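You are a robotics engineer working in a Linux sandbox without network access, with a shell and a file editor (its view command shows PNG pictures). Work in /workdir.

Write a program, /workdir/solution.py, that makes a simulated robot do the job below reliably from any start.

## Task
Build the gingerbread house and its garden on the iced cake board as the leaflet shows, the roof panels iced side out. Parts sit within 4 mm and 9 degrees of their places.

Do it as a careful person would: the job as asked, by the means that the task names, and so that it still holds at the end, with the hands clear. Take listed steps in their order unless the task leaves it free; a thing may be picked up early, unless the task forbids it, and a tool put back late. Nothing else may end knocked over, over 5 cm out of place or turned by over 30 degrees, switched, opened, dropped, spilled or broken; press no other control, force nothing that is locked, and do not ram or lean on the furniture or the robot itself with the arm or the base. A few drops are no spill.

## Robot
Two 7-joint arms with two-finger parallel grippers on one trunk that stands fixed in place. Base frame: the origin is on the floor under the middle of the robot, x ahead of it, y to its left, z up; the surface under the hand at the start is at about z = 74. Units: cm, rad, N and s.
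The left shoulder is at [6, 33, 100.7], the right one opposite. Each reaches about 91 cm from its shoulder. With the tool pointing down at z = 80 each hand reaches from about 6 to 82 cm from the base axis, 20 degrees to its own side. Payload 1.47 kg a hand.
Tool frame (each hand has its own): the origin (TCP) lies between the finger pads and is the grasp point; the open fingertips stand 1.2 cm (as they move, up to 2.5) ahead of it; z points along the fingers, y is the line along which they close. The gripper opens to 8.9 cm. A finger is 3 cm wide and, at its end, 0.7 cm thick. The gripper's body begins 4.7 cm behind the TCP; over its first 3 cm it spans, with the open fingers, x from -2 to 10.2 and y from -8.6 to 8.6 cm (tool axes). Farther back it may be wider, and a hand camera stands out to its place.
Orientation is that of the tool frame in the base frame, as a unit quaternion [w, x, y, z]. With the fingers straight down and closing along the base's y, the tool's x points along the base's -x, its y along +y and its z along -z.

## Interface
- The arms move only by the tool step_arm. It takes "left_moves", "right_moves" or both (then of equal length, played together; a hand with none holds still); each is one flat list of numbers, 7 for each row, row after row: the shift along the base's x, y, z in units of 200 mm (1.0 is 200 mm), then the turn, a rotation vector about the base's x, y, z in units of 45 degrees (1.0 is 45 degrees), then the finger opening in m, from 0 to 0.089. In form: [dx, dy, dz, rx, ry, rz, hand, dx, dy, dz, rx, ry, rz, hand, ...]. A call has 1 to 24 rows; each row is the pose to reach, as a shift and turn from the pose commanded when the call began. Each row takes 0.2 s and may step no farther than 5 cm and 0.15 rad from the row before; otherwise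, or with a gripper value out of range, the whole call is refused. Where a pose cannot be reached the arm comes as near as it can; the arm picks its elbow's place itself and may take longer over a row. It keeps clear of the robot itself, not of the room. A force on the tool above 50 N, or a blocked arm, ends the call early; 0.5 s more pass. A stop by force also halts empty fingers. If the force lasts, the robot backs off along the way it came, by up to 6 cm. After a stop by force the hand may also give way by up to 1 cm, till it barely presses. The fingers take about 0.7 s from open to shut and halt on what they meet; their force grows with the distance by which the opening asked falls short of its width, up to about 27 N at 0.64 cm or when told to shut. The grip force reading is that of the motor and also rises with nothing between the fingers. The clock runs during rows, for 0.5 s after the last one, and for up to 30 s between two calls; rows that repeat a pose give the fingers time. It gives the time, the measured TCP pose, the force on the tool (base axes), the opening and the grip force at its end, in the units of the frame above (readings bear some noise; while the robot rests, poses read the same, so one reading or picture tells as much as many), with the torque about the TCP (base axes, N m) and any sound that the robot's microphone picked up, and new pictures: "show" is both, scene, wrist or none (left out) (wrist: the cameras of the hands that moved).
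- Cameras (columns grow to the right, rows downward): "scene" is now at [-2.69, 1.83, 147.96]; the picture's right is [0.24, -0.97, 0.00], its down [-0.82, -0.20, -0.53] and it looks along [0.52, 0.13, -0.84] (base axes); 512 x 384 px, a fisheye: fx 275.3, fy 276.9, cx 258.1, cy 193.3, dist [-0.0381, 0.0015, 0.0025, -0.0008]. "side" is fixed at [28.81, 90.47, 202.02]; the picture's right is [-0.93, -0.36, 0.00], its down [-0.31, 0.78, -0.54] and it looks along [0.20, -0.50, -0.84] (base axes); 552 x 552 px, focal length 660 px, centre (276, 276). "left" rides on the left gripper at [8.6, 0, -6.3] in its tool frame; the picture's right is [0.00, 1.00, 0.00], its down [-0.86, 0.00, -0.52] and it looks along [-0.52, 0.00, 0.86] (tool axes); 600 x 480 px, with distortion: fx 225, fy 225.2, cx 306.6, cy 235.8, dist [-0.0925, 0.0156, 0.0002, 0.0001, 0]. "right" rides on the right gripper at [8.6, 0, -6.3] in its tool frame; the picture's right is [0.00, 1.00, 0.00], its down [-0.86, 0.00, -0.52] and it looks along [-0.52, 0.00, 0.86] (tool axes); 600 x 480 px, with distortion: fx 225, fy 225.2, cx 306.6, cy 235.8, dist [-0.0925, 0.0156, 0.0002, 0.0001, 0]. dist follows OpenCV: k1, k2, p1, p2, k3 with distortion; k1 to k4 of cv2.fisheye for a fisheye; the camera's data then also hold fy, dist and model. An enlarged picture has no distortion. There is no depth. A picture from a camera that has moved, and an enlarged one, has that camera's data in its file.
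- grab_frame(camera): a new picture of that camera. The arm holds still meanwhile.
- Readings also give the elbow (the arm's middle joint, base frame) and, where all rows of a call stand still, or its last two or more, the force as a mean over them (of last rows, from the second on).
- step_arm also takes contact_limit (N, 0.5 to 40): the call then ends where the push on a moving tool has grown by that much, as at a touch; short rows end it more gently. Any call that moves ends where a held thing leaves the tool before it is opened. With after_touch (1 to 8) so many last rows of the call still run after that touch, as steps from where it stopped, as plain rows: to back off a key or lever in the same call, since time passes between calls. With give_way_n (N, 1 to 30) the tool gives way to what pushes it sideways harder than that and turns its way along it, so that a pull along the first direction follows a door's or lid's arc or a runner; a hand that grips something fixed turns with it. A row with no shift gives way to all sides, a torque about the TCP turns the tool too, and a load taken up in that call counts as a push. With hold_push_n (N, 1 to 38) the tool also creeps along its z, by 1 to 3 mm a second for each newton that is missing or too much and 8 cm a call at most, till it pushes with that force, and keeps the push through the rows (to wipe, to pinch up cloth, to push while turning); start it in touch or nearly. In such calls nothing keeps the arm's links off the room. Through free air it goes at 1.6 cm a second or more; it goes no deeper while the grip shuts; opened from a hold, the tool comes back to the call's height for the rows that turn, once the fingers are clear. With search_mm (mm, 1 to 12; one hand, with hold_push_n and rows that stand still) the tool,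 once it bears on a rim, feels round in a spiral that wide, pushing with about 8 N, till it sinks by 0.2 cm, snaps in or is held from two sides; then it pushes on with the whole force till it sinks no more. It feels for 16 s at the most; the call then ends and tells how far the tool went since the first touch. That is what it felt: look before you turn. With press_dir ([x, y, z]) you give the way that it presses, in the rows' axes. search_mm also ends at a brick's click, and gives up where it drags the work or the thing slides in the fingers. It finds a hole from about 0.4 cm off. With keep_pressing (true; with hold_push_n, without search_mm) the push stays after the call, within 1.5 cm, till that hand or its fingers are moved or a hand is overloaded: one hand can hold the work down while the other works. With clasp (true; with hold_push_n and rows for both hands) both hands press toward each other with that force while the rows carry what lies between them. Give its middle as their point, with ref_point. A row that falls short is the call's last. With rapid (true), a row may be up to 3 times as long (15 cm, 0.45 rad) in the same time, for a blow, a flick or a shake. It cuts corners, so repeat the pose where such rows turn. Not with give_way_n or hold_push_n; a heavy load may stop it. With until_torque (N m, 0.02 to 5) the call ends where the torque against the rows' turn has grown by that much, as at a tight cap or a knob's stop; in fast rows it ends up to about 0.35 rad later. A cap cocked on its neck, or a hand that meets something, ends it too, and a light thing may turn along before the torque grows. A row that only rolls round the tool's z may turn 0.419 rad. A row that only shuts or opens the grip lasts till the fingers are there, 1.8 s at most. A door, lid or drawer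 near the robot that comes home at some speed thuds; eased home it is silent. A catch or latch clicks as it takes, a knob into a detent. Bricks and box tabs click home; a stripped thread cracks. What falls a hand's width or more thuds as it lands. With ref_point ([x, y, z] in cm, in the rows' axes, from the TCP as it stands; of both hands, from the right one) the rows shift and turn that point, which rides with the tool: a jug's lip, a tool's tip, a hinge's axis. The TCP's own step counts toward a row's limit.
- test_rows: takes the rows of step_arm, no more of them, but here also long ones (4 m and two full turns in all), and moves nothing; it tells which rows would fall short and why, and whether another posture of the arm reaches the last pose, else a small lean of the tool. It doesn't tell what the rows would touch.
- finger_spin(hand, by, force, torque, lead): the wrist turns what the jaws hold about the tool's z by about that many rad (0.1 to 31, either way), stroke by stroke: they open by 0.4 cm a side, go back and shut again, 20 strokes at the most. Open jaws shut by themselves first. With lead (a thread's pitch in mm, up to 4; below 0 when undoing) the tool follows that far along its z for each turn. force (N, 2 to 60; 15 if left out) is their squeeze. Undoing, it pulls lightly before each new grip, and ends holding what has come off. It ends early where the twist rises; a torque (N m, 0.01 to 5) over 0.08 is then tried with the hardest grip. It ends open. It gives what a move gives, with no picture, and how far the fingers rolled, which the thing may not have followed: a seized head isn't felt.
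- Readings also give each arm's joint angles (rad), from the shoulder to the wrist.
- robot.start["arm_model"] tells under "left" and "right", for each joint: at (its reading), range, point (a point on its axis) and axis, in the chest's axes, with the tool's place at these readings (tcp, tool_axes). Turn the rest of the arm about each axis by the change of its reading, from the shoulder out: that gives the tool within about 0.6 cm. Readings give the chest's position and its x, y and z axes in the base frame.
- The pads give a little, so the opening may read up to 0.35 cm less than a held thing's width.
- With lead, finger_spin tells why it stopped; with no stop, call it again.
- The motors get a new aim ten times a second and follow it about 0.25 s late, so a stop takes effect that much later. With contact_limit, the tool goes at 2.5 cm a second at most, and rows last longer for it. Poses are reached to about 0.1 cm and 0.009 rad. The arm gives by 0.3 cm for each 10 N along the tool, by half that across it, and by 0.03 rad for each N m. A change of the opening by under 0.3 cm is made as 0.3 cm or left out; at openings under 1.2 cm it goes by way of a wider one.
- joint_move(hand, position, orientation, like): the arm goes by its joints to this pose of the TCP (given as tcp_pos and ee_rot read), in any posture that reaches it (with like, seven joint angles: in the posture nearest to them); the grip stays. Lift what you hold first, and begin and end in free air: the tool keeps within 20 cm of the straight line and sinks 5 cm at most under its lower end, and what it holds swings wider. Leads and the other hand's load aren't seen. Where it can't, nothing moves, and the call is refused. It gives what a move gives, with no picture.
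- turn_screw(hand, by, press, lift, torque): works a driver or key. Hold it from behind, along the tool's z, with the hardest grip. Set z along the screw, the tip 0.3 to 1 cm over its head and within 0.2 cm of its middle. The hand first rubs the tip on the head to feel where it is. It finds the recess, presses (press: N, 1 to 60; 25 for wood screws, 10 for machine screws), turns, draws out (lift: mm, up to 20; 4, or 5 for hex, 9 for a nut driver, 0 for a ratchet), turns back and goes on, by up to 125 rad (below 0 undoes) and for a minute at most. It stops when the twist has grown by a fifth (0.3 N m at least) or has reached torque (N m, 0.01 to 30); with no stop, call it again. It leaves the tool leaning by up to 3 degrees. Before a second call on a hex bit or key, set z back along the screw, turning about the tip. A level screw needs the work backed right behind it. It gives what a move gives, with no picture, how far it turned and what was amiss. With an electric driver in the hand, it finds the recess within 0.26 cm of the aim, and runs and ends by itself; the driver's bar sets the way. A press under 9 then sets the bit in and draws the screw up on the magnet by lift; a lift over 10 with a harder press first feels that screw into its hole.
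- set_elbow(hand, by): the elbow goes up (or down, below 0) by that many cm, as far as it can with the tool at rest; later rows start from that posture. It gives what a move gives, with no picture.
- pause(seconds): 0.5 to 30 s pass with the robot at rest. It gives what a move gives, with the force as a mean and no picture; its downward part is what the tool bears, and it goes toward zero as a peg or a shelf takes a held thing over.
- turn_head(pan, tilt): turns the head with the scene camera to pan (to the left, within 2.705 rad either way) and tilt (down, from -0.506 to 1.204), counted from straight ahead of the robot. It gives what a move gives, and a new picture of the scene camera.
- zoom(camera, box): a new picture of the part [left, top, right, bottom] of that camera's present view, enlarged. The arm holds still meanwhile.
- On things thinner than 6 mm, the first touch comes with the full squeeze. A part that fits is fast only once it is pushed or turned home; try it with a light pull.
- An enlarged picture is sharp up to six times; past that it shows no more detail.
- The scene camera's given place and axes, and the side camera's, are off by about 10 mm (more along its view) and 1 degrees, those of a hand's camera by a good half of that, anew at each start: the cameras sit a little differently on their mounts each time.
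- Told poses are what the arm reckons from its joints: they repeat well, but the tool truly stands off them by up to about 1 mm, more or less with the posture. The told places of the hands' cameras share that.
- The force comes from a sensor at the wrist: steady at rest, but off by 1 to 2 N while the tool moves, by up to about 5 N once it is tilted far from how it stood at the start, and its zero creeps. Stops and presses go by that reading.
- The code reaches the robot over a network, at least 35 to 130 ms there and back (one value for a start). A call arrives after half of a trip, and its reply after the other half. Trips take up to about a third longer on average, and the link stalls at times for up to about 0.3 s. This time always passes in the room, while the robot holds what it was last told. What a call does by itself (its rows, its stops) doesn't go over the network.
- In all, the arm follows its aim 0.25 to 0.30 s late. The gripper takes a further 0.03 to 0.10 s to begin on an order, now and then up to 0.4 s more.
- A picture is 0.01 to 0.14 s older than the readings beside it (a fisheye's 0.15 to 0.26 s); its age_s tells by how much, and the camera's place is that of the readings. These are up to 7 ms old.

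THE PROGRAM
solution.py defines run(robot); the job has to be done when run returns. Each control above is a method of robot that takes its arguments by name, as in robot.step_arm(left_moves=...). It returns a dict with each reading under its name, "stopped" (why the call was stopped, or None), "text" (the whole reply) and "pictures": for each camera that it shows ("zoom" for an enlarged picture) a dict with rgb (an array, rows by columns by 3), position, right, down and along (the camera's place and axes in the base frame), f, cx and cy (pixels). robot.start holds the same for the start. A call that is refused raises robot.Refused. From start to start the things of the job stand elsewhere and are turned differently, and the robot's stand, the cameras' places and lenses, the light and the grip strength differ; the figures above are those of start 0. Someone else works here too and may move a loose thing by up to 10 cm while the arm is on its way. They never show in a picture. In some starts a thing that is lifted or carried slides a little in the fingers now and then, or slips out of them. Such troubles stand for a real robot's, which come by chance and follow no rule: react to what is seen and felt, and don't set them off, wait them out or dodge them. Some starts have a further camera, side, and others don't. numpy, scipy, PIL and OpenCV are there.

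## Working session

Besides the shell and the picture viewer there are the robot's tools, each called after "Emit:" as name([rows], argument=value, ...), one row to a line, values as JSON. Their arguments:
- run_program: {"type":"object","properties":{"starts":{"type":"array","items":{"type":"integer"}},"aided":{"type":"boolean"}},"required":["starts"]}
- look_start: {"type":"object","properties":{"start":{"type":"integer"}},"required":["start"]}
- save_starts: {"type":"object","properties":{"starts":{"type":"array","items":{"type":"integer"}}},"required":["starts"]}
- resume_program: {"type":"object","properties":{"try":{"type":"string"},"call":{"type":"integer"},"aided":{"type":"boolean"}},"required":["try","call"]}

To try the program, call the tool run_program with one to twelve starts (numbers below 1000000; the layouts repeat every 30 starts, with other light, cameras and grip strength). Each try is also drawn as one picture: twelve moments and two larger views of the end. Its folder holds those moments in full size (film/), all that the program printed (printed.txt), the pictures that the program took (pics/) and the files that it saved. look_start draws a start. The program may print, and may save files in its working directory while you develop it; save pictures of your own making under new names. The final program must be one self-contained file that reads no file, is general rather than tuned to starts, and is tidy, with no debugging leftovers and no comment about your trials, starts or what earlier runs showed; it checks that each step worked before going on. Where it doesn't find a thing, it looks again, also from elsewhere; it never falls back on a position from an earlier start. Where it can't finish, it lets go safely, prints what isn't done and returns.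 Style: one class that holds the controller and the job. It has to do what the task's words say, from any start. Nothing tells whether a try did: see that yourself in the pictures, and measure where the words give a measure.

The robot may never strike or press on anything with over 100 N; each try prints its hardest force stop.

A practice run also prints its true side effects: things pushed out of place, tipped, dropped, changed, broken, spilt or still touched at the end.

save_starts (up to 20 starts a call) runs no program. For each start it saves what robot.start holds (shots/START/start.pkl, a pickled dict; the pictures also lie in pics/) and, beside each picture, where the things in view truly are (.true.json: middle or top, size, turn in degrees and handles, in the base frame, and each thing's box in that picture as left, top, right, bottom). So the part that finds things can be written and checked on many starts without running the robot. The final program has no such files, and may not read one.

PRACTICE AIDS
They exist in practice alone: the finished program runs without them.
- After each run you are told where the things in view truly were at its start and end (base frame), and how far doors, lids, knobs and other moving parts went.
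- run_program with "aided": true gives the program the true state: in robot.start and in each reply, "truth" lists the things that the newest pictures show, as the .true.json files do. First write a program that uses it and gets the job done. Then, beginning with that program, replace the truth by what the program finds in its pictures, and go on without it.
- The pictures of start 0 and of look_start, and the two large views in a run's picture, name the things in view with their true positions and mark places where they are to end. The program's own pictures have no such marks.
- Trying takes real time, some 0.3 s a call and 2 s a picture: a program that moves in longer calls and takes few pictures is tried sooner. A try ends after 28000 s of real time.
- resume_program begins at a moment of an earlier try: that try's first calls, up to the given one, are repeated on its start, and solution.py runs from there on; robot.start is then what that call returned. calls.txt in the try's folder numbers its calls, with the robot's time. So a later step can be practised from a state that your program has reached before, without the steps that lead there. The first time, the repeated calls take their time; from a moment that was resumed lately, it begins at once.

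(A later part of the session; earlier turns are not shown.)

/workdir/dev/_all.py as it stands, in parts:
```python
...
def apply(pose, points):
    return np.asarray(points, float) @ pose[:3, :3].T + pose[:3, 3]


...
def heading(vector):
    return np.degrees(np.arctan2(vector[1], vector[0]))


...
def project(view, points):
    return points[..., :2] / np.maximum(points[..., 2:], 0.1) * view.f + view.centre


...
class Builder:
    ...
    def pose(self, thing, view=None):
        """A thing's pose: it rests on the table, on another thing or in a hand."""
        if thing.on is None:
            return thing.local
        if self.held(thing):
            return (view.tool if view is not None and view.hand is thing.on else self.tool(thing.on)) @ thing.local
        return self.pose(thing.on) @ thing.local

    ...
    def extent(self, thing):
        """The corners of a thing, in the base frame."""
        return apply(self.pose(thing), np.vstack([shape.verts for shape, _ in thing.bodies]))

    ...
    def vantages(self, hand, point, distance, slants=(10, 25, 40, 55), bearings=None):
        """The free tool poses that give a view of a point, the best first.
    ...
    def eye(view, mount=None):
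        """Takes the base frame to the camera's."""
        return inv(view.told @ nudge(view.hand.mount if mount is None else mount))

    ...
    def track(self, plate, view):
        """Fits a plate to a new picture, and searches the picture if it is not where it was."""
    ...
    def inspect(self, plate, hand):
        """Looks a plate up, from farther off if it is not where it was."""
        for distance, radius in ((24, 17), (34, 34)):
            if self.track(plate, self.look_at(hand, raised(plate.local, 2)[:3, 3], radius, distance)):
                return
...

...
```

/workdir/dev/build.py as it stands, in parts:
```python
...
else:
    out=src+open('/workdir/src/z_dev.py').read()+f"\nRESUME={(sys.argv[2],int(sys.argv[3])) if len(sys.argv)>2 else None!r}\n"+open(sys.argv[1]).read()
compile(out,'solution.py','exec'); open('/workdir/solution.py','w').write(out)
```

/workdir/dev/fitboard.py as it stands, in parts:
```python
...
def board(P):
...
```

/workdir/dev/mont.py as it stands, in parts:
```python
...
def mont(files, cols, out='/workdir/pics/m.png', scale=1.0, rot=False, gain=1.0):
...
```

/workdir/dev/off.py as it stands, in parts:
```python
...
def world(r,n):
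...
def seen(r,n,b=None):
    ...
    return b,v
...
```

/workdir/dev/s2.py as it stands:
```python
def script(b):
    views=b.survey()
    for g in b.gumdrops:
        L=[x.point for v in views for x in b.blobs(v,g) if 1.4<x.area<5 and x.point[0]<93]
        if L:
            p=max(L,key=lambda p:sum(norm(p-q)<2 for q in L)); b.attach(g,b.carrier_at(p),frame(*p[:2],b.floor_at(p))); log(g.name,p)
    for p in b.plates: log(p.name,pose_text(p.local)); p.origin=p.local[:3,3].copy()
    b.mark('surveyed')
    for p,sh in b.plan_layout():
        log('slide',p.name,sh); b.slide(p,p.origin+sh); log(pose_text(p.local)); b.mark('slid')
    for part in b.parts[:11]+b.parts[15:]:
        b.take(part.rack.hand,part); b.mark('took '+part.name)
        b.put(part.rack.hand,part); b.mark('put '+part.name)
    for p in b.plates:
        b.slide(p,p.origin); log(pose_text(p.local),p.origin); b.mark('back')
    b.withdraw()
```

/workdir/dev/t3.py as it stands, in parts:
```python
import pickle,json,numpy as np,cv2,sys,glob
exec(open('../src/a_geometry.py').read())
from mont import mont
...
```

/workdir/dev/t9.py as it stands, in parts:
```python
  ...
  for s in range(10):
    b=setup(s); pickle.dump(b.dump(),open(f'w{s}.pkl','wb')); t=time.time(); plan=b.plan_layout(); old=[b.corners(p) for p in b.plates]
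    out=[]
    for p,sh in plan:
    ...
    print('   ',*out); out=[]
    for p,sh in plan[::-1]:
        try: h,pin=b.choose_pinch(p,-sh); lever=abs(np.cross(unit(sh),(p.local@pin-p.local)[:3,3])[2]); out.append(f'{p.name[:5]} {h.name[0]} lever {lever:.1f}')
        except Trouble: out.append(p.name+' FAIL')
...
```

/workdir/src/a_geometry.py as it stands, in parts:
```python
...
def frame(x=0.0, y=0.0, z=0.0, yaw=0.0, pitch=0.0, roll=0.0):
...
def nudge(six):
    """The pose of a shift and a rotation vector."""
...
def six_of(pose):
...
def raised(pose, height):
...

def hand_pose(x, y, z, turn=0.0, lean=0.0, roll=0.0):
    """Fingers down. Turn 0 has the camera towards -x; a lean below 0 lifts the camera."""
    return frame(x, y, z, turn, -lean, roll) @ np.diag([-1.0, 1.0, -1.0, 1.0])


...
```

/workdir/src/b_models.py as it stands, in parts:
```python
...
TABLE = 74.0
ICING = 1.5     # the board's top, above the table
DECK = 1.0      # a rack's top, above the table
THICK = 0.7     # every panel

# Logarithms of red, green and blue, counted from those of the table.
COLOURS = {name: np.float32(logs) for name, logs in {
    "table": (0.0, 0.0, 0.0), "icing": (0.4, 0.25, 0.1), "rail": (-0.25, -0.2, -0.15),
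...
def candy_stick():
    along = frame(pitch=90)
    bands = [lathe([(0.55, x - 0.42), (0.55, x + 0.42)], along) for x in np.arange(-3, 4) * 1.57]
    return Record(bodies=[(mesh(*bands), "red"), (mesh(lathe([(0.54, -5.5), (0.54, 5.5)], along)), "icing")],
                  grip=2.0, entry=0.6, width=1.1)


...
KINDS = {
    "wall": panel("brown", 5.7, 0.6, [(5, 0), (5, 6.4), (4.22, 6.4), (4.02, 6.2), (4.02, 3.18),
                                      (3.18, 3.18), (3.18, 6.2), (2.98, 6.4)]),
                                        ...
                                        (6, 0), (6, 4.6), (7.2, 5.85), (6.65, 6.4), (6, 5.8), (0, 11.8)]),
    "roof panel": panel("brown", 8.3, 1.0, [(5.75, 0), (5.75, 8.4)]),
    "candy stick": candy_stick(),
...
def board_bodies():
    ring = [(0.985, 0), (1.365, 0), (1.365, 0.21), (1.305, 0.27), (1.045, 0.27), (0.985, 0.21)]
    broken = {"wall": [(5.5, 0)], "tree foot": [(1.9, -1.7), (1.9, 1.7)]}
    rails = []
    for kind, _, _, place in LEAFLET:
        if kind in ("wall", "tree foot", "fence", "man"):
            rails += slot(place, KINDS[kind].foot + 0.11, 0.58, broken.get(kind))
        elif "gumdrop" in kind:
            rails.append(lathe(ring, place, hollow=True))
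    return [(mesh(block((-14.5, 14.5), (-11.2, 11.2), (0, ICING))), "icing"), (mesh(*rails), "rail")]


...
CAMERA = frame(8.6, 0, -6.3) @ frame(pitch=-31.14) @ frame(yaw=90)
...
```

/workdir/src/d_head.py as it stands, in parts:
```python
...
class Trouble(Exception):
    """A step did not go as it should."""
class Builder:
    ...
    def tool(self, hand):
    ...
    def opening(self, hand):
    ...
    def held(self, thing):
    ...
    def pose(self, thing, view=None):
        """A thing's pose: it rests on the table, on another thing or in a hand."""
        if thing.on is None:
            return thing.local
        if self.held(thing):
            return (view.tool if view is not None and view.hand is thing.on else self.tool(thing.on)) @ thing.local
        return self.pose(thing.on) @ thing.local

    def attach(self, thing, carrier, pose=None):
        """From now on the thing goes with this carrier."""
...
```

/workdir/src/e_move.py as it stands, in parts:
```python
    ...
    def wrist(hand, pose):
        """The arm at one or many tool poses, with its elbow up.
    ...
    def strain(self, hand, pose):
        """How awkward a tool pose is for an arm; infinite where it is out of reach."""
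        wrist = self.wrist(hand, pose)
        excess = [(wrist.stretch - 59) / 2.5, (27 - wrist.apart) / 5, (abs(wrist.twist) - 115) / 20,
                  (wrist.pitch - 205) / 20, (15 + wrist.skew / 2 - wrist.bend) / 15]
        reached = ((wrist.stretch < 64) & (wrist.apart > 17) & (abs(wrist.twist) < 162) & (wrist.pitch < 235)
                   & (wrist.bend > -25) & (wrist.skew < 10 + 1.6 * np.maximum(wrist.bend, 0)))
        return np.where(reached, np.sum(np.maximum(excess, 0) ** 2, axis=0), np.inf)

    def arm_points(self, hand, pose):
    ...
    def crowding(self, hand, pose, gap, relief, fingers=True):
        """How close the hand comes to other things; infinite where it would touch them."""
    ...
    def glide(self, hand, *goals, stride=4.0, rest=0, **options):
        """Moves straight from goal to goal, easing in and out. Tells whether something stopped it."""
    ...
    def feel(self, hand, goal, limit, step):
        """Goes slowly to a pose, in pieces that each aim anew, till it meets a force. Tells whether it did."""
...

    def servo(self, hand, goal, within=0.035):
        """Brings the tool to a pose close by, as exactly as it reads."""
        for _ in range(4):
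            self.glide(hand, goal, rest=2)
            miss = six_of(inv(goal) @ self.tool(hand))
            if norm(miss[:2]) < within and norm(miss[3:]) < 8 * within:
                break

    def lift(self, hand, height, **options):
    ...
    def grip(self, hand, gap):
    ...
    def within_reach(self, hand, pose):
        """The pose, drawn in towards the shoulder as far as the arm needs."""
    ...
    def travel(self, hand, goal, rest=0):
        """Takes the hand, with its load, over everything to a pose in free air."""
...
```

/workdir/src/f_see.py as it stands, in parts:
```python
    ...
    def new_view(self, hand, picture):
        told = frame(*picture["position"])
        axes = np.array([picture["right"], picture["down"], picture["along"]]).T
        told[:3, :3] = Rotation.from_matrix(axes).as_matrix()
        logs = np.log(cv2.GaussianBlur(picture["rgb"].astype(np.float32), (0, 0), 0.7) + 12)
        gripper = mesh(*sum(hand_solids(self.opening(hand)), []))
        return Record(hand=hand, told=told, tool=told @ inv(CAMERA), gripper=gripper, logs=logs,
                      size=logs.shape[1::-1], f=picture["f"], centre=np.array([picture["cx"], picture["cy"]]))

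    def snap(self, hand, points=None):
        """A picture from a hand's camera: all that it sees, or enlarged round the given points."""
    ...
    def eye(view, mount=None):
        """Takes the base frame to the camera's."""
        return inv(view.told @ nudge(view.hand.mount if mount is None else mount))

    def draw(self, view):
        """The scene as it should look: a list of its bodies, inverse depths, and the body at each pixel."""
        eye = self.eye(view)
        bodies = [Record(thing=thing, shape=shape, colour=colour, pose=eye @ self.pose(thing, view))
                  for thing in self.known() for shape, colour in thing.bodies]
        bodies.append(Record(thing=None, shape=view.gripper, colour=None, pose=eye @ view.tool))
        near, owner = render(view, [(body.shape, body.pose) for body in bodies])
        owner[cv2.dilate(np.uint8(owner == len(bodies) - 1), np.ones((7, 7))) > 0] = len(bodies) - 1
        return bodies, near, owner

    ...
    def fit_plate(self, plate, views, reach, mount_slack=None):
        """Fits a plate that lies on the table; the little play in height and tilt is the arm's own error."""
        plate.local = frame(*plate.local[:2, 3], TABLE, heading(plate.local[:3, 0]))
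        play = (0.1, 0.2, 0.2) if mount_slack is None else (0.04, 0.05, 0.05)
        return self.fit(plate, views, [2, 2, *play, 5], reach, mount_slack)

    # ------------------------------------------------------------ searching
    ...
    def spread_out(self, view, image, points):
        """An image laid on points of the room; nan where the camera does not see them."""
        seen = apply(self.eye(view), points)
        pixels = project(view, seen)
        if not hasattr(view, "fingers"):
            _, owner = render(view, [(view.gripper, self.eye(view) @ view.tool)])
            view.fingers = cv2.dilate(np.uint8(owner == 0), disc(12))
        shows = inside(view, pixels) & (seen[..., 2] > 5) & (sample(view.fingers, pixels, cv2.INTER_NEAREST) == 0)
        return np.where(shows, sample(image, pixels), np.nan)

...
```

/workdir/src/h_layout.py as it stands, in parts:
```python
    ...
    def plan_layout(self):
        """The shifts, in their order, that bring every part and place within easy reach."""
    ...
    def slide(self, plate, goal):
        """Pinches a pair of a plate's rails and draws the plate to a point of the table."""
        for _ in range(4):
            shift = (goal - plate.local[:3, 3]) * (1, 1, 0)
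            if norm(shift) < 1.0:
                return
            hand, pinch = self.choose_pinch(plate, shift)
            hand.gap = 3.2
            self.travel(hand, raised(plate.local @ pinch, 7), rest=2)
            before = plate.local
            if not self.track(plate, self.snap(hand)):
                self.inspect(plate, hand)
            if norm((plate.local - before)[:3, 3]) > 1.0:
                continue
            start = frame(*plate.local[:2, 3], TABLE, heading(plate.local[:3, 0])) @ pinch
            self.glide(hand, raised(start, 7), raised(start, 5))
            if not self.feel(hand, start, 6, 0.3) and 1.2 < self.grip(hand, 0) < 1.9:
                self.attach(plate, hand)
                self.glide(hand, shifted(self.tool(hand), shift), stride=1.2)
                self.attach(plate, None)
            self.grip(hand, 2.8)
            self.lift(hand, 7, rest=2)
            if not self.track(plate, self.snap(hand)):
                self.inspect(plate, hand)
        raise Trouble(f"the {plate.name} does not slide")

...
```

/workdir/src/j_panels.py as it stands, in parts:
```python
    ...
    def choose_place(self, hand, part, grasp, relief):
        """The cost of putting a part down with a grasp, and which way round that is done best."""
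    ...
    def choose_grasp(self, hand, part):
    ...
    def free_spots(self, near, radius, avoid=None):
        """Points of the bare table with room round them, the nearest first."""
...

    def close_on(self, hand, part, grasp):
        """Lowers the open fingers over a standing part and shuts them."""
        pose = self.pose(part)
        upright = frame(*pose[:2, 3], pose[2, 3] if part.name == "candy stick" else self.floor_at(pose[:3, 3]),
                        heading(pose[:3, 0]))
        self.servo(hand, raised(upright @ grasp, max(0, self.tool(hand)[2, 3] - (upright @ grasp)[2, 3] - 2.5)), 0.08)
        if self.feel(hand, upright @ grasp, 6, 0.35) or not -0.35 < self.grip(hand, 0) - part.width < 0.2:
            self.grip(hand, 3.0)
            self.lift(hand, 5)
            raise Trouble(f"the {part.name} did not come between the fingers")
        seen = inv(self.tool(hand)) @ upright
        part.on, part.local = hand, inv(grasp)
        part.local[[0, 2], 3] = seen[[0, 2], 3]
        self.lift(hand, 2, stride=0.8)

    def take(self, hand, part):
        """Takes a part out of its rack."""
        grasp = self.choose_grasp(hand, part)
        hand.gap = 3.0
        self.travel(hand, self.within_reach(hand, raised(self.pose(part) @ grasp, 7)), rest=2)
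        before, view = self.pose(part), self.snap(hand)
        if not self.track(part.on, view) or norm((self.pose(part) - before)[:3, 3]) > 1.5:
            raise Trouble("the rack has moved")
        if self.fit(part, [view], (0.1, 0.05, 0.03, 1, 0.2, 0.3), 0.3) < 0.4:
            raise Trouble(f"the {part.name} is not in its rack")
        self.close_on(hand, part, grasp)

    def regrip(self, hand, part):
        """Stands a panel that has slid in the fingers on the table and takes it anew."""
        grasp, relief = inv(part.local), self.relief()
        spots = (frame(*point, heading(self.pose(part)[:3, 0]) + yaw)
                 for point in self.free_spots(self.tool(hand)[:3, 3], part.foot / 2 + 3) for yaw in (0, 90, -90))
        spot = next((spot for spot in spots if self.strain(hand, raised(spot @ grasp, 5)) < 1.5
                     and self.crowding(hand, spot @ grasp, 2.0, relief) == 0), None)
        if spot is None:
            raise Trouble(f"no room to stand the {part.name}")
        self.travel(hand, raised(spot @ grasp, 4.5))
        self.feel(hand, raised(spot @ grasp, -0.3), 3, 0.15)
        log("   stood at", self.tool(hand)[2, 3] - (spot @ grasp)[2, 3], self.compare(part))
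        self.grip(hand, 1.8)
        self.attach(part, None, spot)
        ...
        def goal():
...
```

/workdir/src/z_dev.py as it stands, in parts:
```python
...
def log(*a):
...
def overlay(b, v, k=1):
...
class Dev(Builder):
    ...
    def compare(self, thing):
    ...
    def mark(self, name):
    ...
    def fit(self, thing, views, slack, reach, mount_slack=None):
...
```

```bash
cd /workdir; cut -c1-420 runs/017*/log.txt | grep -v "^left_\|^right_\|^t:"
```

```text
   fit board v[71] reach 0.6 support 0.93 moved [ 0.16  0.01  0.07 -0.01  0.03  0.1 ]  true-belief [-0.1   0.   -0.11] yaw 0.2 tilt 0
   servo 4x [-0.04 -0.02 -0.05 -0.24 -0.34  0.04]
   #78 stopped: stopped in row 9 (left hand): the force on the tool changed by as much as was asked; the c
  sank 0 0 [-0.06 -0.   -0.44 -0.04  0.35  0.04] [-0.5, 0.3, 0.3] [0.02, -0.04, 0.02] true-belief [-0.06 -0.02 -0.01] yaw 0.2 tilt 0
  press [-0.07  0.03 -0.42  0.2   0.24  0.04] [-4.1, 2.6, 6.5] [0.14, -0.02, 0.03]
   #80 stopped: stopped in row 4 (left hand): it sank and bears again, or is held from two sides; the comm
  search 4.0 [-0.09 -0.14  0.14 -0.6  -0.01  0.27] [-0.8, 0.5, 1.0] [0.01, 0.0, 0.02] true-belief [-0.11 -0.01 -0.03] yaw 0.4 tilt 0 true-belief [-0.1   0.   -0.11] yaw 0.2 tilt 0
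   fit board v[83] reach 0.6 support 0.93 moved [ 0.02  0.    0.05 -0.   -0.01 -0.03]  true-belief [-0.12  0.   -0.09] yaw 0.2 tilt 0
   servo 4x [-0.11  0.02  0.   -0.1  -0.   -0.34]
  sank 0.3 0 [-0.17 -0.06  0.04  0.25 -0.33  0.01] [1.6, 2.0, 0.5] [0.11, -0.11, 0.06] true-belief [-0.09  0.03 -0.01] yaw 0.2 tilt 0
   fit board v[93] reach 0.6 support 0.94 moved [ 0.   -0.    0.07 -0.02  0.01 -0.01]  true-belief [-0.12  0.01 -0.11] yaw 0.2 tilt 0
   servo 4x [-0.03  0.02 -0.04 -0.01  0.13 -0.34]
   #100 stopped: stopped in row 9 (left hand): the force on the tool changed by as much as was asked; the c
  sank 0 0.25 [ 0.03  0.27 -0.54 -0.01  0.13  0.24] [-0.2, 0.1, 0.5] [0.02, 0.02, 0.0] true-belief [-0.06 -0.01 -0.01] yaw 0.4 tilt 0
  press [ 0.04  0.27 -0.53 -0.13  0.13  0.24] [-1.4, 0.3, 5.5] [0.01, 0.11, 0.0]
   #102 stopped: stopped in row 4 (left hand): it sank and bears again, or is held from two sides; the comm
  search 9.899999999999977 [-0.33  0.13  0.14 -0.47  0.    1.04] [-0.1, 0.0, 0.9] [-0.02, -0.03, 0.0] true-belief [-0.13 -0.   -0.03] yaw 0.3 tilt 0 true-belief [ 0.16 -0.21 -0.11] yaw 0.2 tilt 0
   fit board v[105] reach 0.6 support 0.94 moved [ 0.29 -0.15  0.07 -0.01  0.   -0.04]  true-belief [-0.13 -0.06 -0.11] yaw 0.3 tilt 0
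   servo 4x [ 0.04  0.01 -0.04 -0.01  0.13  0.2 ]
   #112 stopped: stopped in row 9 (left hand): the force on the tool changed by as much as was asked; the c
  sank -0.25 -0.2 [ 0.27 -0.21 -0.52 -0.01  0.24  0.2 ] [0.1, -0.1, 0.8] [-0.03, -0.06, -0.01] true-belief [-0.07 -0.    0.01] yaw 0.4 tilt 0
  press [ 0.32 -0.14 -0.53  0.1   0.25  0.08] [-1.7, 0.7, 5.5] [0.02, -0.2, 0.03]
   #114 stopped: stopped in row 4 (left hand): it sank and bears again, or is held from two sides; the comm
  search 5.7999999999999545 [-0.05 -0.16  0.1  -0.33 -0.46 -0.38] [-0.3, 0.1, 0.8] [-0.01, -0.04, -0.01] true-belief [-0.12 -0.09 -0.07] yaw -0.1 tilt 1 true-belief [-0.13 -0.06 -0.11] yaw 0.3 tilt 0
   fit board v[117] reach 0.6 support 0.93 moved [ 0.02  0.01  0.08 -0.02  0.01 -0.01]  true-belief [-0.14 -0.07 -0.12] yaw 0.3 tilt 0
   servo 4x [ 0.08 -0.01 -0.04 -0.01  0.02  0.19]
   #124 stopped: stopped in row 8 (left hand): the force on the tool changed by as much as was asked; the c
  sank 0.25 0.2 [-0.21  0.21 -0.55 -0.01  0.02  0.19] [-0.2, 0.2, 0.4] [-0.02, 0.01, -0.01] true-belief [-0.12  0.03 -0.02] yaw 0.4 tilt 0
  press [-0.21  0.23 -0.55 -0.01  0.02  0.19] [-0.4, 0.6, 2.4] [0.0, 0.06, -0.01]
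   #126 stopped: stopped in row 4 (left hand): it sank and bears again, or is held from two sides; the comm
  search 7.0 [-0.24 -0.    0.11  0.43  0.61 -0.28] [0.0, 0.2, 0.2] [0.0, 0.04, 0.0] true-belief [-0.14 -0.04  0.04] yaw -0.0 tilt 1 true-belief [-0.14 -0.07 -0.12] yaw 0.3 tilt 0
== #128 t=330 cpu=7 real=332 end
```

```bash
cd /workdir; cat > dev/t10.py <<'EOF'
from off import *
b=world('016_start0',50); hand=b.right
print(b.state['left_elbow'], b.state['left_tcp_pos'])
point = apply(b.board.local, (0, 0, ICING))
poses = list(b.vantages(hand, point, 20, (5, 25, 40, 50), heading(hand.shoulder - point) + np.arange(0, 360, 60)))
strains = [b.strain(hand, pose) for pose in poses]
marks = [np.r_[apply(pose, CAMERA[:3, 3]) / 12, pose[:3, 0]] for pose in poses]
chosen=[0]
while len(chosen) < 5:
    chosen.append(np.argmax([min(norm(mark - marks[other]) for other in chosen) - strain / 2 for mark, strain in zip(marks, strains)]))
chosen.sort(key=lambda index: b.wrist(hand, poses[index]).twist)
for i in chosen:
    w=b.wrist(hand,poses[i]); print(poses[i][:3,3],w.flange,w.centre,norm((w.flange-b.left.shoulder)[:2]),norm((w.centre-b.left.shoulder)[:2]))
EOF
cd dev; python t10.py; grep -n "fit board v\[" ../runs/016_start0/log.txt | tail -3 | cut -c1-80; grep -c zoom ../runs/016_start0/calls.txt; sed -n 30,44p ../runs/016_start0/calls.txt | tr '\n' ';'
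```

```text
[-2.11, 32.18, 129.31] [30.01, 59.97, 106.04]
[54.16  8.89 98.79] [ 58.3    2.16 122.2 ] [ 51.99  -2.08 122.09] 60.71573754891585 57.84445760478268
[37.52 17.86 95.32] [ 24.79  20.89 116.26] [ 22.29  13.73 115.78] 22.352034202361335 25.23423912439118
[45.95 15.86 87.38] [ 40.54  17.14 111.45] [ 36.25  10.91 110.82] 38.008941905867566 37.456512286943166
[31.78 19.23 89.41] [ 11.4   24.07 102.5 ] [ 10.7   16.69 104.15] 10.432413041059613 16.97595790823498
[58.14  1.73 94.68] [ 65.73 -10.35 114.84] [ 58.69 -13.02 115.89] 73.80245822142999 69.9580227857624
9:   fit board v[18, 21, 24] reach 2.0 support 0.96 moved [ 0.05 -0.06  0.04 -0.
10:   fit board v[18, 21, 24, 27] reach 2.0 support 0.96 moved [-0.01 -0.    0.0
11:   fit board v[18, 21, 24, 27, 15] reach 2.0 support 0.96 moved [-0.   -0.   
13
30 109.8 s step_arm;31 113.4 s step_arm;32 113.5 s zoom;33 121.6 s step_arm;34 122.6 s step_arm;35 128.1 s step_arm;36 130.5 s step_arm;37 130.6 s zoom;38 132.0 s set_elbow;39 136.1 s step_arm;40 136.1 s zoom;41 141.8 s step_arm;42 146.2 s step_arm;43 146.3 s zoom;44 149.0 s step_arm;
```

```bash
cd /workdir; grep -h "^slide" runs/016_start6/log.txt runs/013*/log.txt; cat > dev/t11.py <<'EOF'
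from off import *
b,v=seen('016_start6',457); p=b.parts[6]; b.fit(p,[v],(0.3,0.1,0.3,1,0.2,0.3),0.3)
px=project(v,apply(b.eye(v),b.extent(p))); lo=px.min(0).astype(int)-15; hi=px.max(0).astype(int)+15
im=overlay(b,v,4)[::-1,::-1][max(lo[1],0)*4:hi[1]*4,max(lo[0],0)*4:hi[0]*4][::-1,::-1]
b,v=seen('016_start6',464)
im2=overlay(b,v,2)[:,350:850]
mont([np.ascontiguousarray(im),np.ascontiguousarray(im2)],2,scale=0.8)
EOF
cd dev; python t11.py
```

```text
slide board [-16.5   0.    0. ]
slide house rack [-13.5  -1.5   0. ]
slide garden rack [-6.  0.  0.]
slide board [-18.    1.5   0. ]
slide house rack [-13.5  -1.5   0. ]
slide garden rack [-6.  0.  0.]
   fit candy stick v[457] reach 0.3 support 0.83 moved [ 0.29 -0.04  0.26  0.01  0.02 -0.07]  true-belief [-0.12  0.   -0.08] yaw -0.4 tilt 11
```

View /workdir/pics/m.png

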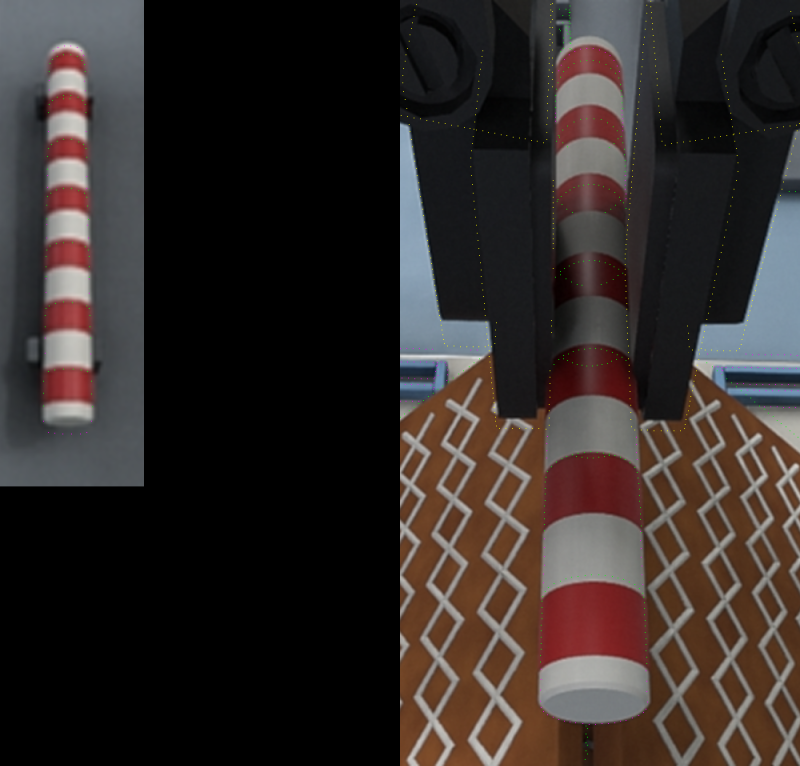

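```bash
cd /workdir; python - <<'EOF'
import re
def sub(f,a,b,n=1):
    s=open(f).read(); assert s.count(a)>=1,(f,a); open(f,'w').write(s.replace(a,b) if n==0 else s.replace(a,b,n))
sub('src/a_geometry.py','def hand_pose(','''def level(pose, height):
    """The same place and heading, but upright and at the given height."""
    return frame(*pose[:2, 3], height, heading(pose[:3, 0]))


def hand_pose(''')
sub('src/b_models.py','(0.55, x - 0.42), (0.55, x + 0.42)','(0.55, x - 0.4), (0.55, x + 0.4)')
sub('src/d_head.py','''            return (view.tool if view is not None and view.hand is thing.on else self.tool(thing.on)) @ thing.local''',
'''            own = view is not None and view.hand is thing.on
            return (view.camera @ inv(CAMERA) if own else self.tool(thing.on)) @ thing.local''')
sub('src/f_see.py','told=told, tool=told @ inv(CAMERA), gripper','told=told, camera=told, gripper')
sub('src/f_see.py','inv(view.told @ nudge(','inv(view.camera @ nudge(')
sub('src/f_see.py','pose=eye @ view.tool))','pose=eye @ view.camera @ inv(CAMERA)))')
sub('src/f_see.py','self.eye(view) @ view.tool)])','self.eye(view) @ view.camera @ inv(CAMERA))])')
sub('src/f_see.py','''        """Fits a plate that lies on the table; the little play in height and tilt is the arm's own error."""
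        plate.local = frame(*plate.local[:2, 3], TABLE, heading(plate.local[:3, 0]))
        play = (0.1, 0.2, 0.2) if mount_slack is None else (0.04, 0.05, 0.05)
        return self.fit(plate, views, [2, 2, *play, 5], reach, mount_slack)
''','''        """Fits a plate that lies on the table. What it seems off in height and tilt is put down to the views."""
        for view in views:
            view.camera = view.told
        play = (0.1, 0.2, 0.2) if mount_slack is None else (0.04, 0.05, 0.05)
        support = self.fit(plate, views, [2, 2, *play, 5], reach, mount_slack)
        fitted, plate.local = plate.local, level(plate.local, TABLE)
        for view in views:
            view.camera = plate.local @ inv(fitted) @ view.told
        return support
''')
sub('src/e_move.py','''        wrist = self.wrist(hand, pose)
        excess = [(wrist.stretch - 59) / 2.5, (27 - wrist.apart) / 5, (abs(wrist.twist) - 115) / 20,
                  (wrist.pitch - 205) / 20, (15 + wrist.skew / 2 - wrist.bend) / 15]
        reached = ((wrist.stretch < 64) & (wrist.apart > 17) & (abs(wrist.twist) < 162) & (wrist.pitch < 235)
                   & (wrist.bend > -25) & (wrist.skew < 10 + 1.6 * np.maximum(wrist.bend, 0)))
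''','''        wrist = self.wrist(hand, pose)
        room = np.min([norm(wrist.flange[..., :2] - hand.shoulder[:2] * (1, across), axis=-1) for across in (0, -1)], axis=0)
        excess = [(wrist.stretch - 59) / 2.5, (27 - wrist.apart) / 5, (abs(wrist.twist) - 115) / 20,
                  (wrist.pitch - 205) / 20, (15 + wrist.skew / 2 - wrist.bend) / 15, (29 - room) / 4]
        reached = ((wrist.stretch < 64) & (wrist.apart > 17) & (abs(wrist.twist) < 162) & (wrist.pitch < 235)
                   & (wrist.bend > -25) & (wrist.skew < 10 + 1.6 * np.maximum(wrist.bend, 0)) & (room > 22))
''')
sub('src/e_move.py','''    def servo(self, hand, goal, within=0.035):
        """Brings the tool to a pose close by, as exactly as it reads."""
        for _ in range(4):''','''    def servo(self, hand, goal, within=0.05):
        """Brings the tool to a pose close by, as exactly as it reads."""
        for _ in range(3):''')
sub('src/z_dev.py','within=0.035','within=0.05')
sub('src/h_layout.py','start = frame(*plate.local[:2, 3], TABLE, heading(plate.local[:3, 0])) @ pinch','start = plate.local @ pinch')
s=open('src/j_panels.py').read()
i=s.index('    def close_on(')
s=s[:i]+'''    def close_on(self, hand, part, grasp):
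        """Lowers the open fingers over a standing part and shuts them."""
        pose = self.pose(part) @ grasp
        self.servo(hand, raised(pose, max(0, self.tool(hand)[2, 3] - pose[2, 3] - 2.5)), 0.08)
        if self.feel(hand, pose, 6, 0.35) or not -0.35 < self.grip(hand, 0) - part.width < 0.2:
            self.grip(hand, 3.0)
            self.lift(hand, 5)
            raise Trouble(f"the {part.name} did not come between the fingers")
        seen = inv(self.tool(hand)) @ self.pose(part)
        part.on, part.local = hand, inv(grasp)
        part.local[[0, 2], 3] = seen[[0, 2], 3]
        self.lift(hand, 2, stride=0.8)

    def take(self, hand, part):
        """Takes a part out of its rack."""
        grasp = self.choose_grasp(hand, part)
        hand.gap = 3.0
        self.travel(hand, self.within_reach(hand, raised(self.pose(part) @ grasp, 7)), rest=2)
        before, view = self.pose(part), self.snap(hand)
        if not self.track(part.on, view) or norm((self.pose(part) - before)[:3, 3]) > 1.5:
            raise Trouble("the rack has moved")
        along = 0.2 if part.name == "candy stick" else 0.01
        if self.fit(part, [view], (along, 0.05, 0, 0, 0, 0.3), 0.3) < 0.4:
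            raise Trouble(f"the {part.name} is not in its rack")
        self.close_on(hand, part, grasp)

    def regrip(self, hand, part):
        """Stands a panel that may have slid in the fingers on the table and takes it anew."""
        grasp, relief = inv(part.local), self.relief()
        spots = (frame(*point, heading(self.pose(part)[:3, 0]) + yaw)
                 for point in self.free_spots(self.tool(hand)[:3, 3], part.foot / 2 + 3) for yaw in (0, 90, -90))
        spot = next((spot for spot in spots if self.strain(hand, raised(spot @ grasp, 5)) < 1.5
                     and self.crowding(hand, spot @ grasp, 2.0, relief) == 0), None)
        if spot is None:
            raise Trouble(f"no room to stand the {part.name}")
        self.travel(hand, raised(spot @ grasp, 4.5))
        self.feel(hand, raised(spot @ grasp, -0.3), 3, 0.15)
        log("   stood at", self.tool(hand)[2, 3] - (spot @ grasp)[2, 3], self.compare(part))
        self.grip(hand, 1.8)
        self.attach(part, None, level(self.pose(part), TABLE))
        self.close_on(hand, part, hand_pose(0, 0, part.grip, *self.turn_and_lean(grasp)))

    @staticmethod
    def turn_and_lean(grasp):
        turn = 180 * round(heading(-grasp[:3, 0]) / 180)
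        return turn, np.degrees(np.arcsin(-grasp[2, 0]))

    def sink(self, hand, part, goal):
        """Lowers the held part into its place. Tells whether it went all the way."""
        def left_over():
            return self.tool(hand)[2, 3] - goal[2, 3]

        if not self.feel(hand, raised(goal, part.entry + 0.4), 5, 0.35):
            self.servo(hand, raised(goal, part.entry + 0.4))
            self.feel(hand, raised(goal, -0.1), 7, 0.14)
        log("   sank", six_of(inv(goal) @ self.tool(hand)), self.state[hand.name + "_contact_force"], self.compare(part))
        if part.entry == RAIL and 0.28 < left_over() < 0.8:
            self.play(hand, np.eye(4), [np.eye(4)] * 4, hold_push_n=3, search_mm=5, press_dir=[0, 0, -1])
            log("   searched", six_of(inv(goal) @ self.tool(hand)), self.state[hand.name + "_contact_force"], self.compare(part))
        return left_over() < (0.28 if part.entry in (RAIL, HOOK) else 1.0)

    def put(self, hand, part):
        """Sets the held part into its place on the board."""
        cost, place = self.choose_place(hand, part, inv(part.local), self.relief())
        if cost == np.inf:
            raise Trouble(f"no way to place the {part.name}")
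        hover = max(7, part.entry + 3.5)
        self.travel(hand, self.within_reach(hand, raised(self.board.local @ place @ inv(part.local), hover)), rest=2)
        log("   hover", self.opening(hand), self.compare(part))
        if self.opening(hand) < part.width - 0.35:
            raise Trouble(f"the {part.name} has slipped out of the fingers")
        before = self.board.local
        if not self.track(self.board, self.snap(hand)) or norm((self.board.local - before)[:3, 3]) > 1.5:
            raise Trouble("the board has moved")
        if not self.sink(hand, part, self.board.local @ place @ inv(part.local)):
            self.glide(hand, self.within_reach(hand, raised(self.board.local @ place @ inv(part.local), hover)), stride=1.0)
            self.regrip(hand, part)
            return False
        roof, stick = part.name == "roof panel", part.name == "candy stick"
        self.attach(part, self.board, self.board.local @ (part.place if roof or stick else place))
        self.grip(hand, 1.3 if roof else 1.6 if stick else 2.0)
        self.glide(hand, self.tool(hand) @ frame(z=-3.5), stride=0.6)
        self.lift(hand, 3.5, rest=2)
        view = self.snap(hand)
        self.track(self.board, view)
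        nominal = part.local
        log("   placed", self.compare(part))
        self.fit(part, [view], (0.5, 0.5, 0.3, 5, 3, 3), 0.5)
        part.local = nominal
        part.done = True
        return True
'''
open('src/j_panels.py','w').write(s)
s=open('src/b_models.py').read()
s=s.replace('THICK = 0.7     # every panel\n','THICK = 0.7     # every panel\nRAIL = 0.58     # the height of the rails on the board\nHOOK = 1.0      # how far a roof panel sinks into the gables\' hooks\n')
s=s.replace(', 0.6, [',', RAIL, [').replace('8.3, 1.0, [','8.3, HOOK, [').replace('+ 0.11, 0.58, broken','+ 0.11, RAIL, broken')
open('src/b_models.py','w').write(s)
s=open('dev/s2.py').read()
s=s.replace("""        b.take(part.rack.hand,part); b.mark('took '+part.name)
        b.put(part.rack.hand,part); b.mark('put '+part.name)
""","""        for k in range(4):
            try:
                if not b.held(part): b.take(part.rack.hand,part); b.mark('took '+part.name)
                if b.put(part.rack.hand,part): b.mark('put '+part.name); break
            except Trouble as e:
                log('TROUBLE',e); b.mark('trouble')
                if 'slipped' in str(e): return
                b.inspect(b.board if b.held(part) else part.rack,part.rack.hand)
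        else: return
""").replace("for p in b.plates:\n        b.slide(p,p.origin)","for p,sh in plan[::-1]:\n        b.slide(p,p.origin)").replace("for p,sh in b.plan_layout():","plan=b.plan_layout()\n    for p,sh in plan:")
open('dev/s2.py','w').write(s)
EOF
cd dev; python t9.py 2>&1 | tail -30 | cut -c1-200; cd ..; python dev/build.py dev/s2.py
```

```text
0 garde [ -7.5 -10.5] r lever 1.2|board [-3. -9.] r lever 3.6 3.4
    wall:0/0.0 wall:0/0.0 gabl:0/0.0 gabl:0/0.0 roof:0/2.5 roof:0/2.0 cand:0/0.0 tree:0/3.0 tree:0/3.0 tree:0/0.0 tree:0/0.1 fenc:12/0.1 fenc:0/0.0 man:0/4.0 man:0/4.0
    back board l lever 8.3 garde r lever 0.0
1 garde [ -6. -12.] r lever 0.7|board [-21. -12.] l lever 0.1|house [-7.5 -3. ] l lever 7.2 4.6
    wall:0/0.0 wall:0/0.0 gabl:0/0.0 gabl:0/0.0 roof:0/2.4 roof:0/2.0 cand:0/0.0 tree:0/3.0 tree:0/3.0 tree:0/0.0 tree:0/0.5 fenc:12/0.5 fenc:0/0.0 man:12/7.8 man:12/4.1
    back house l lever 0.0 board l lever 13.2 garde r lever 0.7
2 board [-13.5  -1.5] r lever 3.4|house [-6.  0.] l lever 7.0|garde [-6.  0.] r lever 4.8 3.3
    wall:0/0.0 wall:0/0.0 gabl:0/0.0 gabl:0/0.0 roof:0/1.1 roof:0/1.9 cand:0/0.0 tree:0/3.0 tree:0/3.0 tree:0/0.1 tree:0/1.3 fenc:12/0.3 fenc:0/0.0 man:0/4.1 man:0/4.0
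    back garde r lever 3.5 house l lever 0.0 board l lever 8.9
3 garde [ 0. -9.] r lever 0.3|board [-21. -15.] l lever 0.3|house [-6.  -1.5] l lever 0.2 6.0
    wall:0/0.0 wall:0/0.0 gabl:0/0.0 gabl:0/0.0 roof:0/0.2 roof:0/4.2 cand:0/0.0 tree:0/3.0 tree:0/3.0 tree:0/0.9 tree:0/0.1 fenc:0/0.0 fenc:0/0.0 man:12/4.0 man:12/4.0
    back house l lever 0.2 board l lever 1.8 garde r lever 0.3
4 board [-19.5  -1.5] l lever 6.7 3.7
    wall:0/0.0 wall:0/0.0 gabl:0/0.0 gabl:0/0.0 roof:0/0.6 roof:0/2.1 cand:0/0.0 tree:0/3.0 tree:0/3.0 tree:0/0.0 tree:0/0.0 fenc:0/0.0 fenc:0/0.0 man:0/4.0 man:0/4.0
    back board r lever 9.7
5 house [-10.5   0. ] l lever 7.7|garde [-6.  -1.5] r lever 4.4 2.8
    wall:0/0.0 wall:0/0.0 gabl:0/0.0 gabl:0/0.0 roof:0/0.4 roof:0/4.6 cand:0/0.0 tree:0/3.0 tree:12/3.0 tree:0/0.0 tree:12/1.1 fenc:0/0.0 fenc:0/0.0 man:0/4.0 man:0/4.0
    back garde r lever 2.3 house l lever 0.0
6 board [-16.5   0. ] r lever 3.0|house [-13.5  -1.5] l lever 6.7|garde [-6.  0.] r lever 4.6 3.1
    wall:0/0.0 wall:0/0.0 gabl:0/0.0 gabl:0/0.0 roof:0/1.4 roof:0/2.5 cand:0/0.0 tree:0/3.0 tree:0/3.0 tree:0/0.0 tree:0/1.3 fenc:0/0.2 fenc:0/0.0 man:12/4.0 man:12/4.0
    back garde r lever 2.7 house l lever 0.7 board l lever 9.8
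7 garde [-9. -6.] r lever 3.8|board [-18.   -7.5] l lever 1.5 4.1
    wall:0/0.0 wall:0/0.0 gabl:0/0.0 gabl:0/0.0 roof:0/2.7 roof:0/1.9 cand:0/0.0 tree:0/3.0 tree:0/3.0 tree:0/0.0 tree:0/0.8 fenc:12/1.3 fenc:0/0.0 man:12/10.8 man:12/4.2
    back board l lever 5.2 garde r lever 1.1
8 garde [-6. -6.] r lever 0.8|board [-12.   -7.5] l lever 0.2|house [-7.5  0. ] l lever 5.4 3.4
    wall:0/0.0 wall:0/0.0 gabl:0/0.0 gabl:0/0.0 roof:0/0.3 roof:0/4.4 cand:0/0.0 tree:0/3.0 tree:0/3.0 tree:0/0.4 tree:0/0.4 fenc:0/0.0 fenc:0/0.0 man:0/4.0 man:0/4.0
    back house l lever 0.1 board l lever 0.7 garde r lever 0.2
9 board [-10.5   1.5] l lever 3.2|house [-9.  -1.5] l lever 7.8|garde [-7.5  0. ] r lever 4.7 3.3
    wall:0/0.0 wall:0/0.0 gabl:0/0.0 gabl:0/0.0 roof:0/0.4 roof:0/5.4 cand:0/0.0 tree:0/3.0 tree:12/3.1 tree:0/0.0 tree:12/1.3 fenc:0/0.0 fenc:0/0.0 man:0/4.0 man:0/4.0
    back garde r lever 3.0 house l lever 0.0 board l lever 9.1
```

Emit:
run_program(starts=[30,31,32,33], aided=true)

```text
start 30: the program ran to its end; ended at 1074 s after 437 calls; force stops 0; side effects: none; picture: runs/018_start30/film.png
truly, at the start (base frame, cm): iced cake board middle [51.1, 14.6, 75.0], turned 170.0 degrees; gingerbread wall middle [47.7, 59.6, 78.2], turned -115.0 degrees; gingerbread gable middle [61.2, 46.1, 80.9], turned -115.0 degrees; gingerbread roof panel middle [50.3, 51.3, 79.2], turned -115.0 degrees; tree foot middle [73.1, -9.7, 77.5], turned -86.0 degrees; tree top middle [78.6, -9.3, 78.8], turned -86.0 degrees; gingerbread man middle [67.6, -10.0, 78.1], turned -86.0 degrees; gingerbread fence middle [62.1, -9.8, 76.6], turned -86.0 degrees; gingerbread wall middle [42.2, 48.1, 78.2], turned -115.0 degrees; gingerbread gable middle [66.2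, 43.8, 80.9], turned -115.0 degrees; gingerbread roof panel middle [55.6, 48.8, 79.2], turned -115.0 degrees; tree foot middle [73.7, -19.6, 77.5], turned -86.0 degrees; tree top middle [79.2, -19.3, 78.8], turned -86.0 degrees; gingerbread man middle [68.2, -20.0, 78.1], turned -86.0 degrees; gingerbread fence middle [62.8, -20.8, 76.6], turned -86.0 degrees; candy stick middle [53.6, 38.2, 76.3], turned -25.0 degrees
truly, at the end (base frame, cm): iced cake board middle [51.1, 13.8, 75.0], turned 171.0 degrees; gingerbread wall middle [54.9, 8.7, 78.6], turned 82.0 degrees; gingerbread gable middle [49.9, 5.8, 81.3], turned 172.0 degrees; gingerbread roof panel middle [53.7, 9.0, 84.4], turned 82.0 degrees; tree foot middle [61.4, 7.7, 77.9], turned -99.0 degrees; tree top middle [61.4, 7.7, 79.2], turned 171.0 degrees; gingerbread man middle [58.8, 17.2, 78.5], turned 171.0 degrees; gingerbread fence middle [61.6, 21.5, 77.0], turned 171.0 degrees; gingerbread wall middle [46.0, 10.0, 78.6], turned 82.0 degrees; gingerbread gable middle [51.0, 13.0, 81.3], turned 172.0 degrees; gingerbread roof panel middle [47.2, 9.9, 84.4], turned -98.0 degrees; tree foot middle [39.5, 11.0, 77.9], turned -99.0 degrees; tree top middle [39.5, 10.9, 79.2], turned -9.0 degrees; gingerbread man middle [44.8, 19.3, 78.5], turned -9.0 degrees; gingerbread fence middle [43.4, 24.2, 77.0], turned 171.0 degrees; candy stick middle [50.5, 9.4, 87.8], turned -98.0 degrees

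start 31: the program ran to its end; ended at 89 s after 26 calls; force stops 0; side effects: none; picture: runs/018_start31/film.png
truly, at the start (base frame, cm): iced cake board middle [68.8, 19.2, 75.0], turned 175.0 degrees; gingerbread wall middle [52.0, 54.3, 78.2], turned -64.0 degrees; gingerbread gable middle [71.0, 56.4, 80.9], turned -64.0 degrees; gingerbread roof panel middle [60.2, 51.1, 79.2], turned -64.0 degrees; tree foot middle [71.0, -6.0, 77.5], turned -90.0 degrees; tree top middle [76.5, -6.0, 78.8], turned -90.0 degrees; gingerbread man middle [65.5, -6.0, 78.1], turned -90.0 degrees; gingerbread fence middle [60.0, -5.5, 76.6], turned -90.0 degrees; gingerbread wall middle [57.6, 42.7, 78.2], turned -64.0 degrees; gingerbread gable middle [76.0, 58.8, 80.9], turned -64.0 degrees; gingerbread roof panel middle [65.4, 53.7, 79.2], turned -64.0 degrees; tree foot middle [71.0, -16.0, 77.5], turned -90.0 degrees; tree top middle [76.5, -16.0, 78.8], turned -90.0 degrees; gingerbread man middle [65.5, -16.0, 78.1], turned -90.0 degrees; gingerbread fence middle [60.0, -16.5, 76.6], turned -90.0 degrees; candy stick middle [72.4, 45.5, 76.3], turned 26.0 degrees
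truly, at the end (base frame, cm): iced cake board middle [68.8, 19.2, 75.0], turned 175.0 degrees; gingerbread wall middle [52.0, 54.3, 78.2], turned -64.0 degrees; gingerbread gable middle [71.0, 56.4, 80.9], turned -64.0 degrees; gingerbread roof panel middle [60.2, 51.1, 79.2], turned -64.0 degrees; tree foot middle [71.0, -6.0, 77.5], turned -90.0 degrees; tree top middle [76.5, -6.0, 78.8], turned -90.0 degrees; gingerbread man middle [65.5, -6.0, 78.1], turned -90.0 degrees; gingerbread fence middle [60.0, -5.5, 76.6], turned -90.0 degrees; gingerbread wall middle [57.6, 42.7, 78.2], turned -64.0 degrees; gingerbread gable middle [76.0, 58.8, 80.9], turned -64.0 degrees; gingerbread roof panel middle [65.4, 53.7, 79.2], turned -64.0 degrees; tree foot middle [71.0, -16.0, 77.5], turned -90.0 degrees; tree top middle [76.5, -16.0, 78.8], turned -90.0 degrees; gingerbread man middle [65.5, -16.0, 78.1], turned -90.0 degrees; gingerbread fence middle [60.0, -16.5, 76.6], turned -90.0 degrees; candy stick middle [72.4, 45.5, 76.3], turned 26.0 degrees
()
  File "solution.py", line 1008, in survey
    self.calibrate(rack.hand)
    ~~~~~~~~~~~~~~^^^^^^^^^^^
  File "solution.py", line 975, in calibrate
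    raise Trouble(f"the {hand.name} camera's views of the board do not agree")
<run_path>.Trouble: the left camera's views of the board do not agree

start 32: the program ran to its end; ended at 1124 s after 446 calls; force stops 1, the hardest at 50 N; side effects: none; picture: runs/018_start32/film.png
truly, at the start (base frame, cm): iced cake board middle [62.4, 8.5, 75.0], turned -172.0 degrees; gingerbread wall middle [53.9, 43.1, 78.2], turned -84.0 degrees; gingerbread gable middle [72.4, 38.5, 80.9], turned -84.0 degrees; gingerbread roof panel middle [60.5, 37.3, 79.2], turned -84.0 degrees; tree foot middle [71.0, -21.0, 77.5], turned -90.0 degrees; tree top middle [76.5, -21.0, 78.8], turned -90.0 degrees; gingerbread man middle [65.5, -21.0, 78.1], turned -90.0 degrees; gingerbread fence middle [60.0, -20.5, 76.6], turned -90.0 degrees; gingerbread wall middle [55.2, 30.3, 78.2], turned -84.0 degrees; gingerbread gable middle [77.9, 39.0, 80.9], turned -84.0 degrees; gingerbread roof panel middle [66.3, 37.9, 79.2], turned -84.0 degrees; tree foot middle [71.0, -31.0, 77.5], turned -90.0 degrees; tree top middle [76.5, -31.0, 78.8], turned -90.0 degrees; gingerbread man middle [65.5, -31.0, 78.1], turned -90.0 degrees; gingerbread fence middle [60.0, -31.5, 76.6], turned -90.0 degrees; candy stick middle [70.0, 27.8, 76.3], turned 6.0 degrees
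truly, at the end (base frame, cm): iced cake board middle [62.1, 8.1, 75.0], turned -174.0 degrees; gingerbread wall middle [67.0, 4.0, 78.6], turned -85.0 degrees; gingerbread gable middle [63.0, 0.0, 81.3], turned 6.0 degrees; gingerbread roof panel middle [65.9, 3.8, 84.4], turned 96.0 degrees; tree foot middle [73.5, 4.7, 77.9], turned -85.0 degrees; tree top middle [73.5, 4.7, 79.2], turned -174.0 degrees; gingerbread man middle [68.6, 13.2, 78.5], turned 6.0 degrees; gingerbread fence middle [70.4, 18.1, 77.0], turned 6.0 degrees; gingerbread wall middle [58.1, 3.1, 78.6], turned -84.0 degrees; gingerbread gable middle [62.2, 7.1, 81.3], turned -174.0 degrees; gingerbread roof panel middle [59.4, 3.2, 84.4], turned -84.0 degrees; tree foot middle [51.6, 2.5, 77.9], turned -84.0 degrees; tree top middle [51.5, 2.6, 79.2], turned 6.0 degrees; gingerbread man middle [54.6, 11.8, 78.5], turned 6.0 degrees; gingerbread fence middle [52.1, 16.3, 77.0], turned 6.0 degrees; candy stick middle [62.6, 3.6, 87.8], turned -84.0 degrees

start 33: the program ran to its end; ended at 26 s after 12 calls; force stops 0; side effects: none; picture: runs/018_start33/film.png
truly, at the start (base frame, cm): iced cake board middle [69.1, 16.5, 75.0], turned 0.0 degrees; gingerbread wall middle [57.9, 61.0, 78.2], turned -112.0 degrees; gingerbread gable middle [72.2, 48.4, 80.9], turned -112.0 degrees; gingerbread roof panel middle [61.1, 52.9, 79.2], turned -112.0 degrees; tree foot middle [62.4, -13.7, 77.5], turned -75.0 degrees; tree top middle [67.7, -12.2, 78.8], turned -75.0 degrees; gingerbread man middle [57.1, -15.1, 78.1], turned -75.0 degrees; gingerbread fence middle [51.6, -16.1, 76.6], turned -75.0 degrees; gingerbread wall middle [53.1, 49.1, 78.2], turned -112.0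 degrees; gingerbread gable middle [77.3, 46.4, 80.9], turned -112.0 degrees; gingerbread roof panel middle [66.5, 50.7, 79.2], turned -112.0 degrees; tree foot middle [65.0, -23.3, 77.5], turned -75.0 degrees; tree top middle [70.3, -21.9, 78.8], turned -75.0 degrees; gingerbread man middle [59.7, -24.7, 78.1], turned -75.0 degrees; gingerbread fence middle [54.5, -26.7, 76.6], turned -75.0 degrees; candy stick middle [65.1, 40.0, 76.3], turned -22.0 degrees
truly, at the end (base frame, cm): iced cake board middle [69.1, 16.5, 75.0], turned 0.0 degrees; gingerbread wall middle [57.9, 61.0, 78.2], turned -112.0 degrees; gingerbread gable middle [72.2, 48.4, 80.9], turned -112.0 degrees; gingerbread roof panel middle [61.1, 52.9, 79.2], turned -112.0 degrees; tree foot middle [62.4, -13.7, 77.5], turned -75.0 degrees; tree top middle [67.7, -12.2, 78.8], turned -75.0 degrees; gingerbread man middle [57.1, -15.1, 78.1], turned -75.0 degrees; gingerbread fence middle [51.6, -16.1, 76.6], turned -75.0 degrees; gingerbread wall middle [53.1, 49.1, 78.2], turned -112.0 degrees; gingerbread gable middle [77.3, 46.4, 80.9], turned -112.0 degrees; gingerbread roof panel middle [66.5, 50.7, 79.2], turned -112.0 degrees; tree foot middle [65.0, -23.3, 77.5], turned -75.0 degrees; tree top middle [70.3, -21.9, 78.8], turned -75.0 degrees; gingerbread man middle [59.7, -24.7, 78.1], turned -75.0 degrees; gingerbread fence middle [54.5, -26.7, 76.6], turned -75.0 degrees; candy stick middle [65.1, 40.0, 76.3], turned -22.0 degrees
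ecent call last):
  File "solution.py", line 1333, in run
    script(b)
    ~~~~~~^^^
  File "solution.py", line 1341, in script
    views=b.survey()
  File "solution.py", line 1005, in survey
    raise Trouble(f"the {plate.name} is not to be found")
<run_path>.Trouble: the board is not to be found
```

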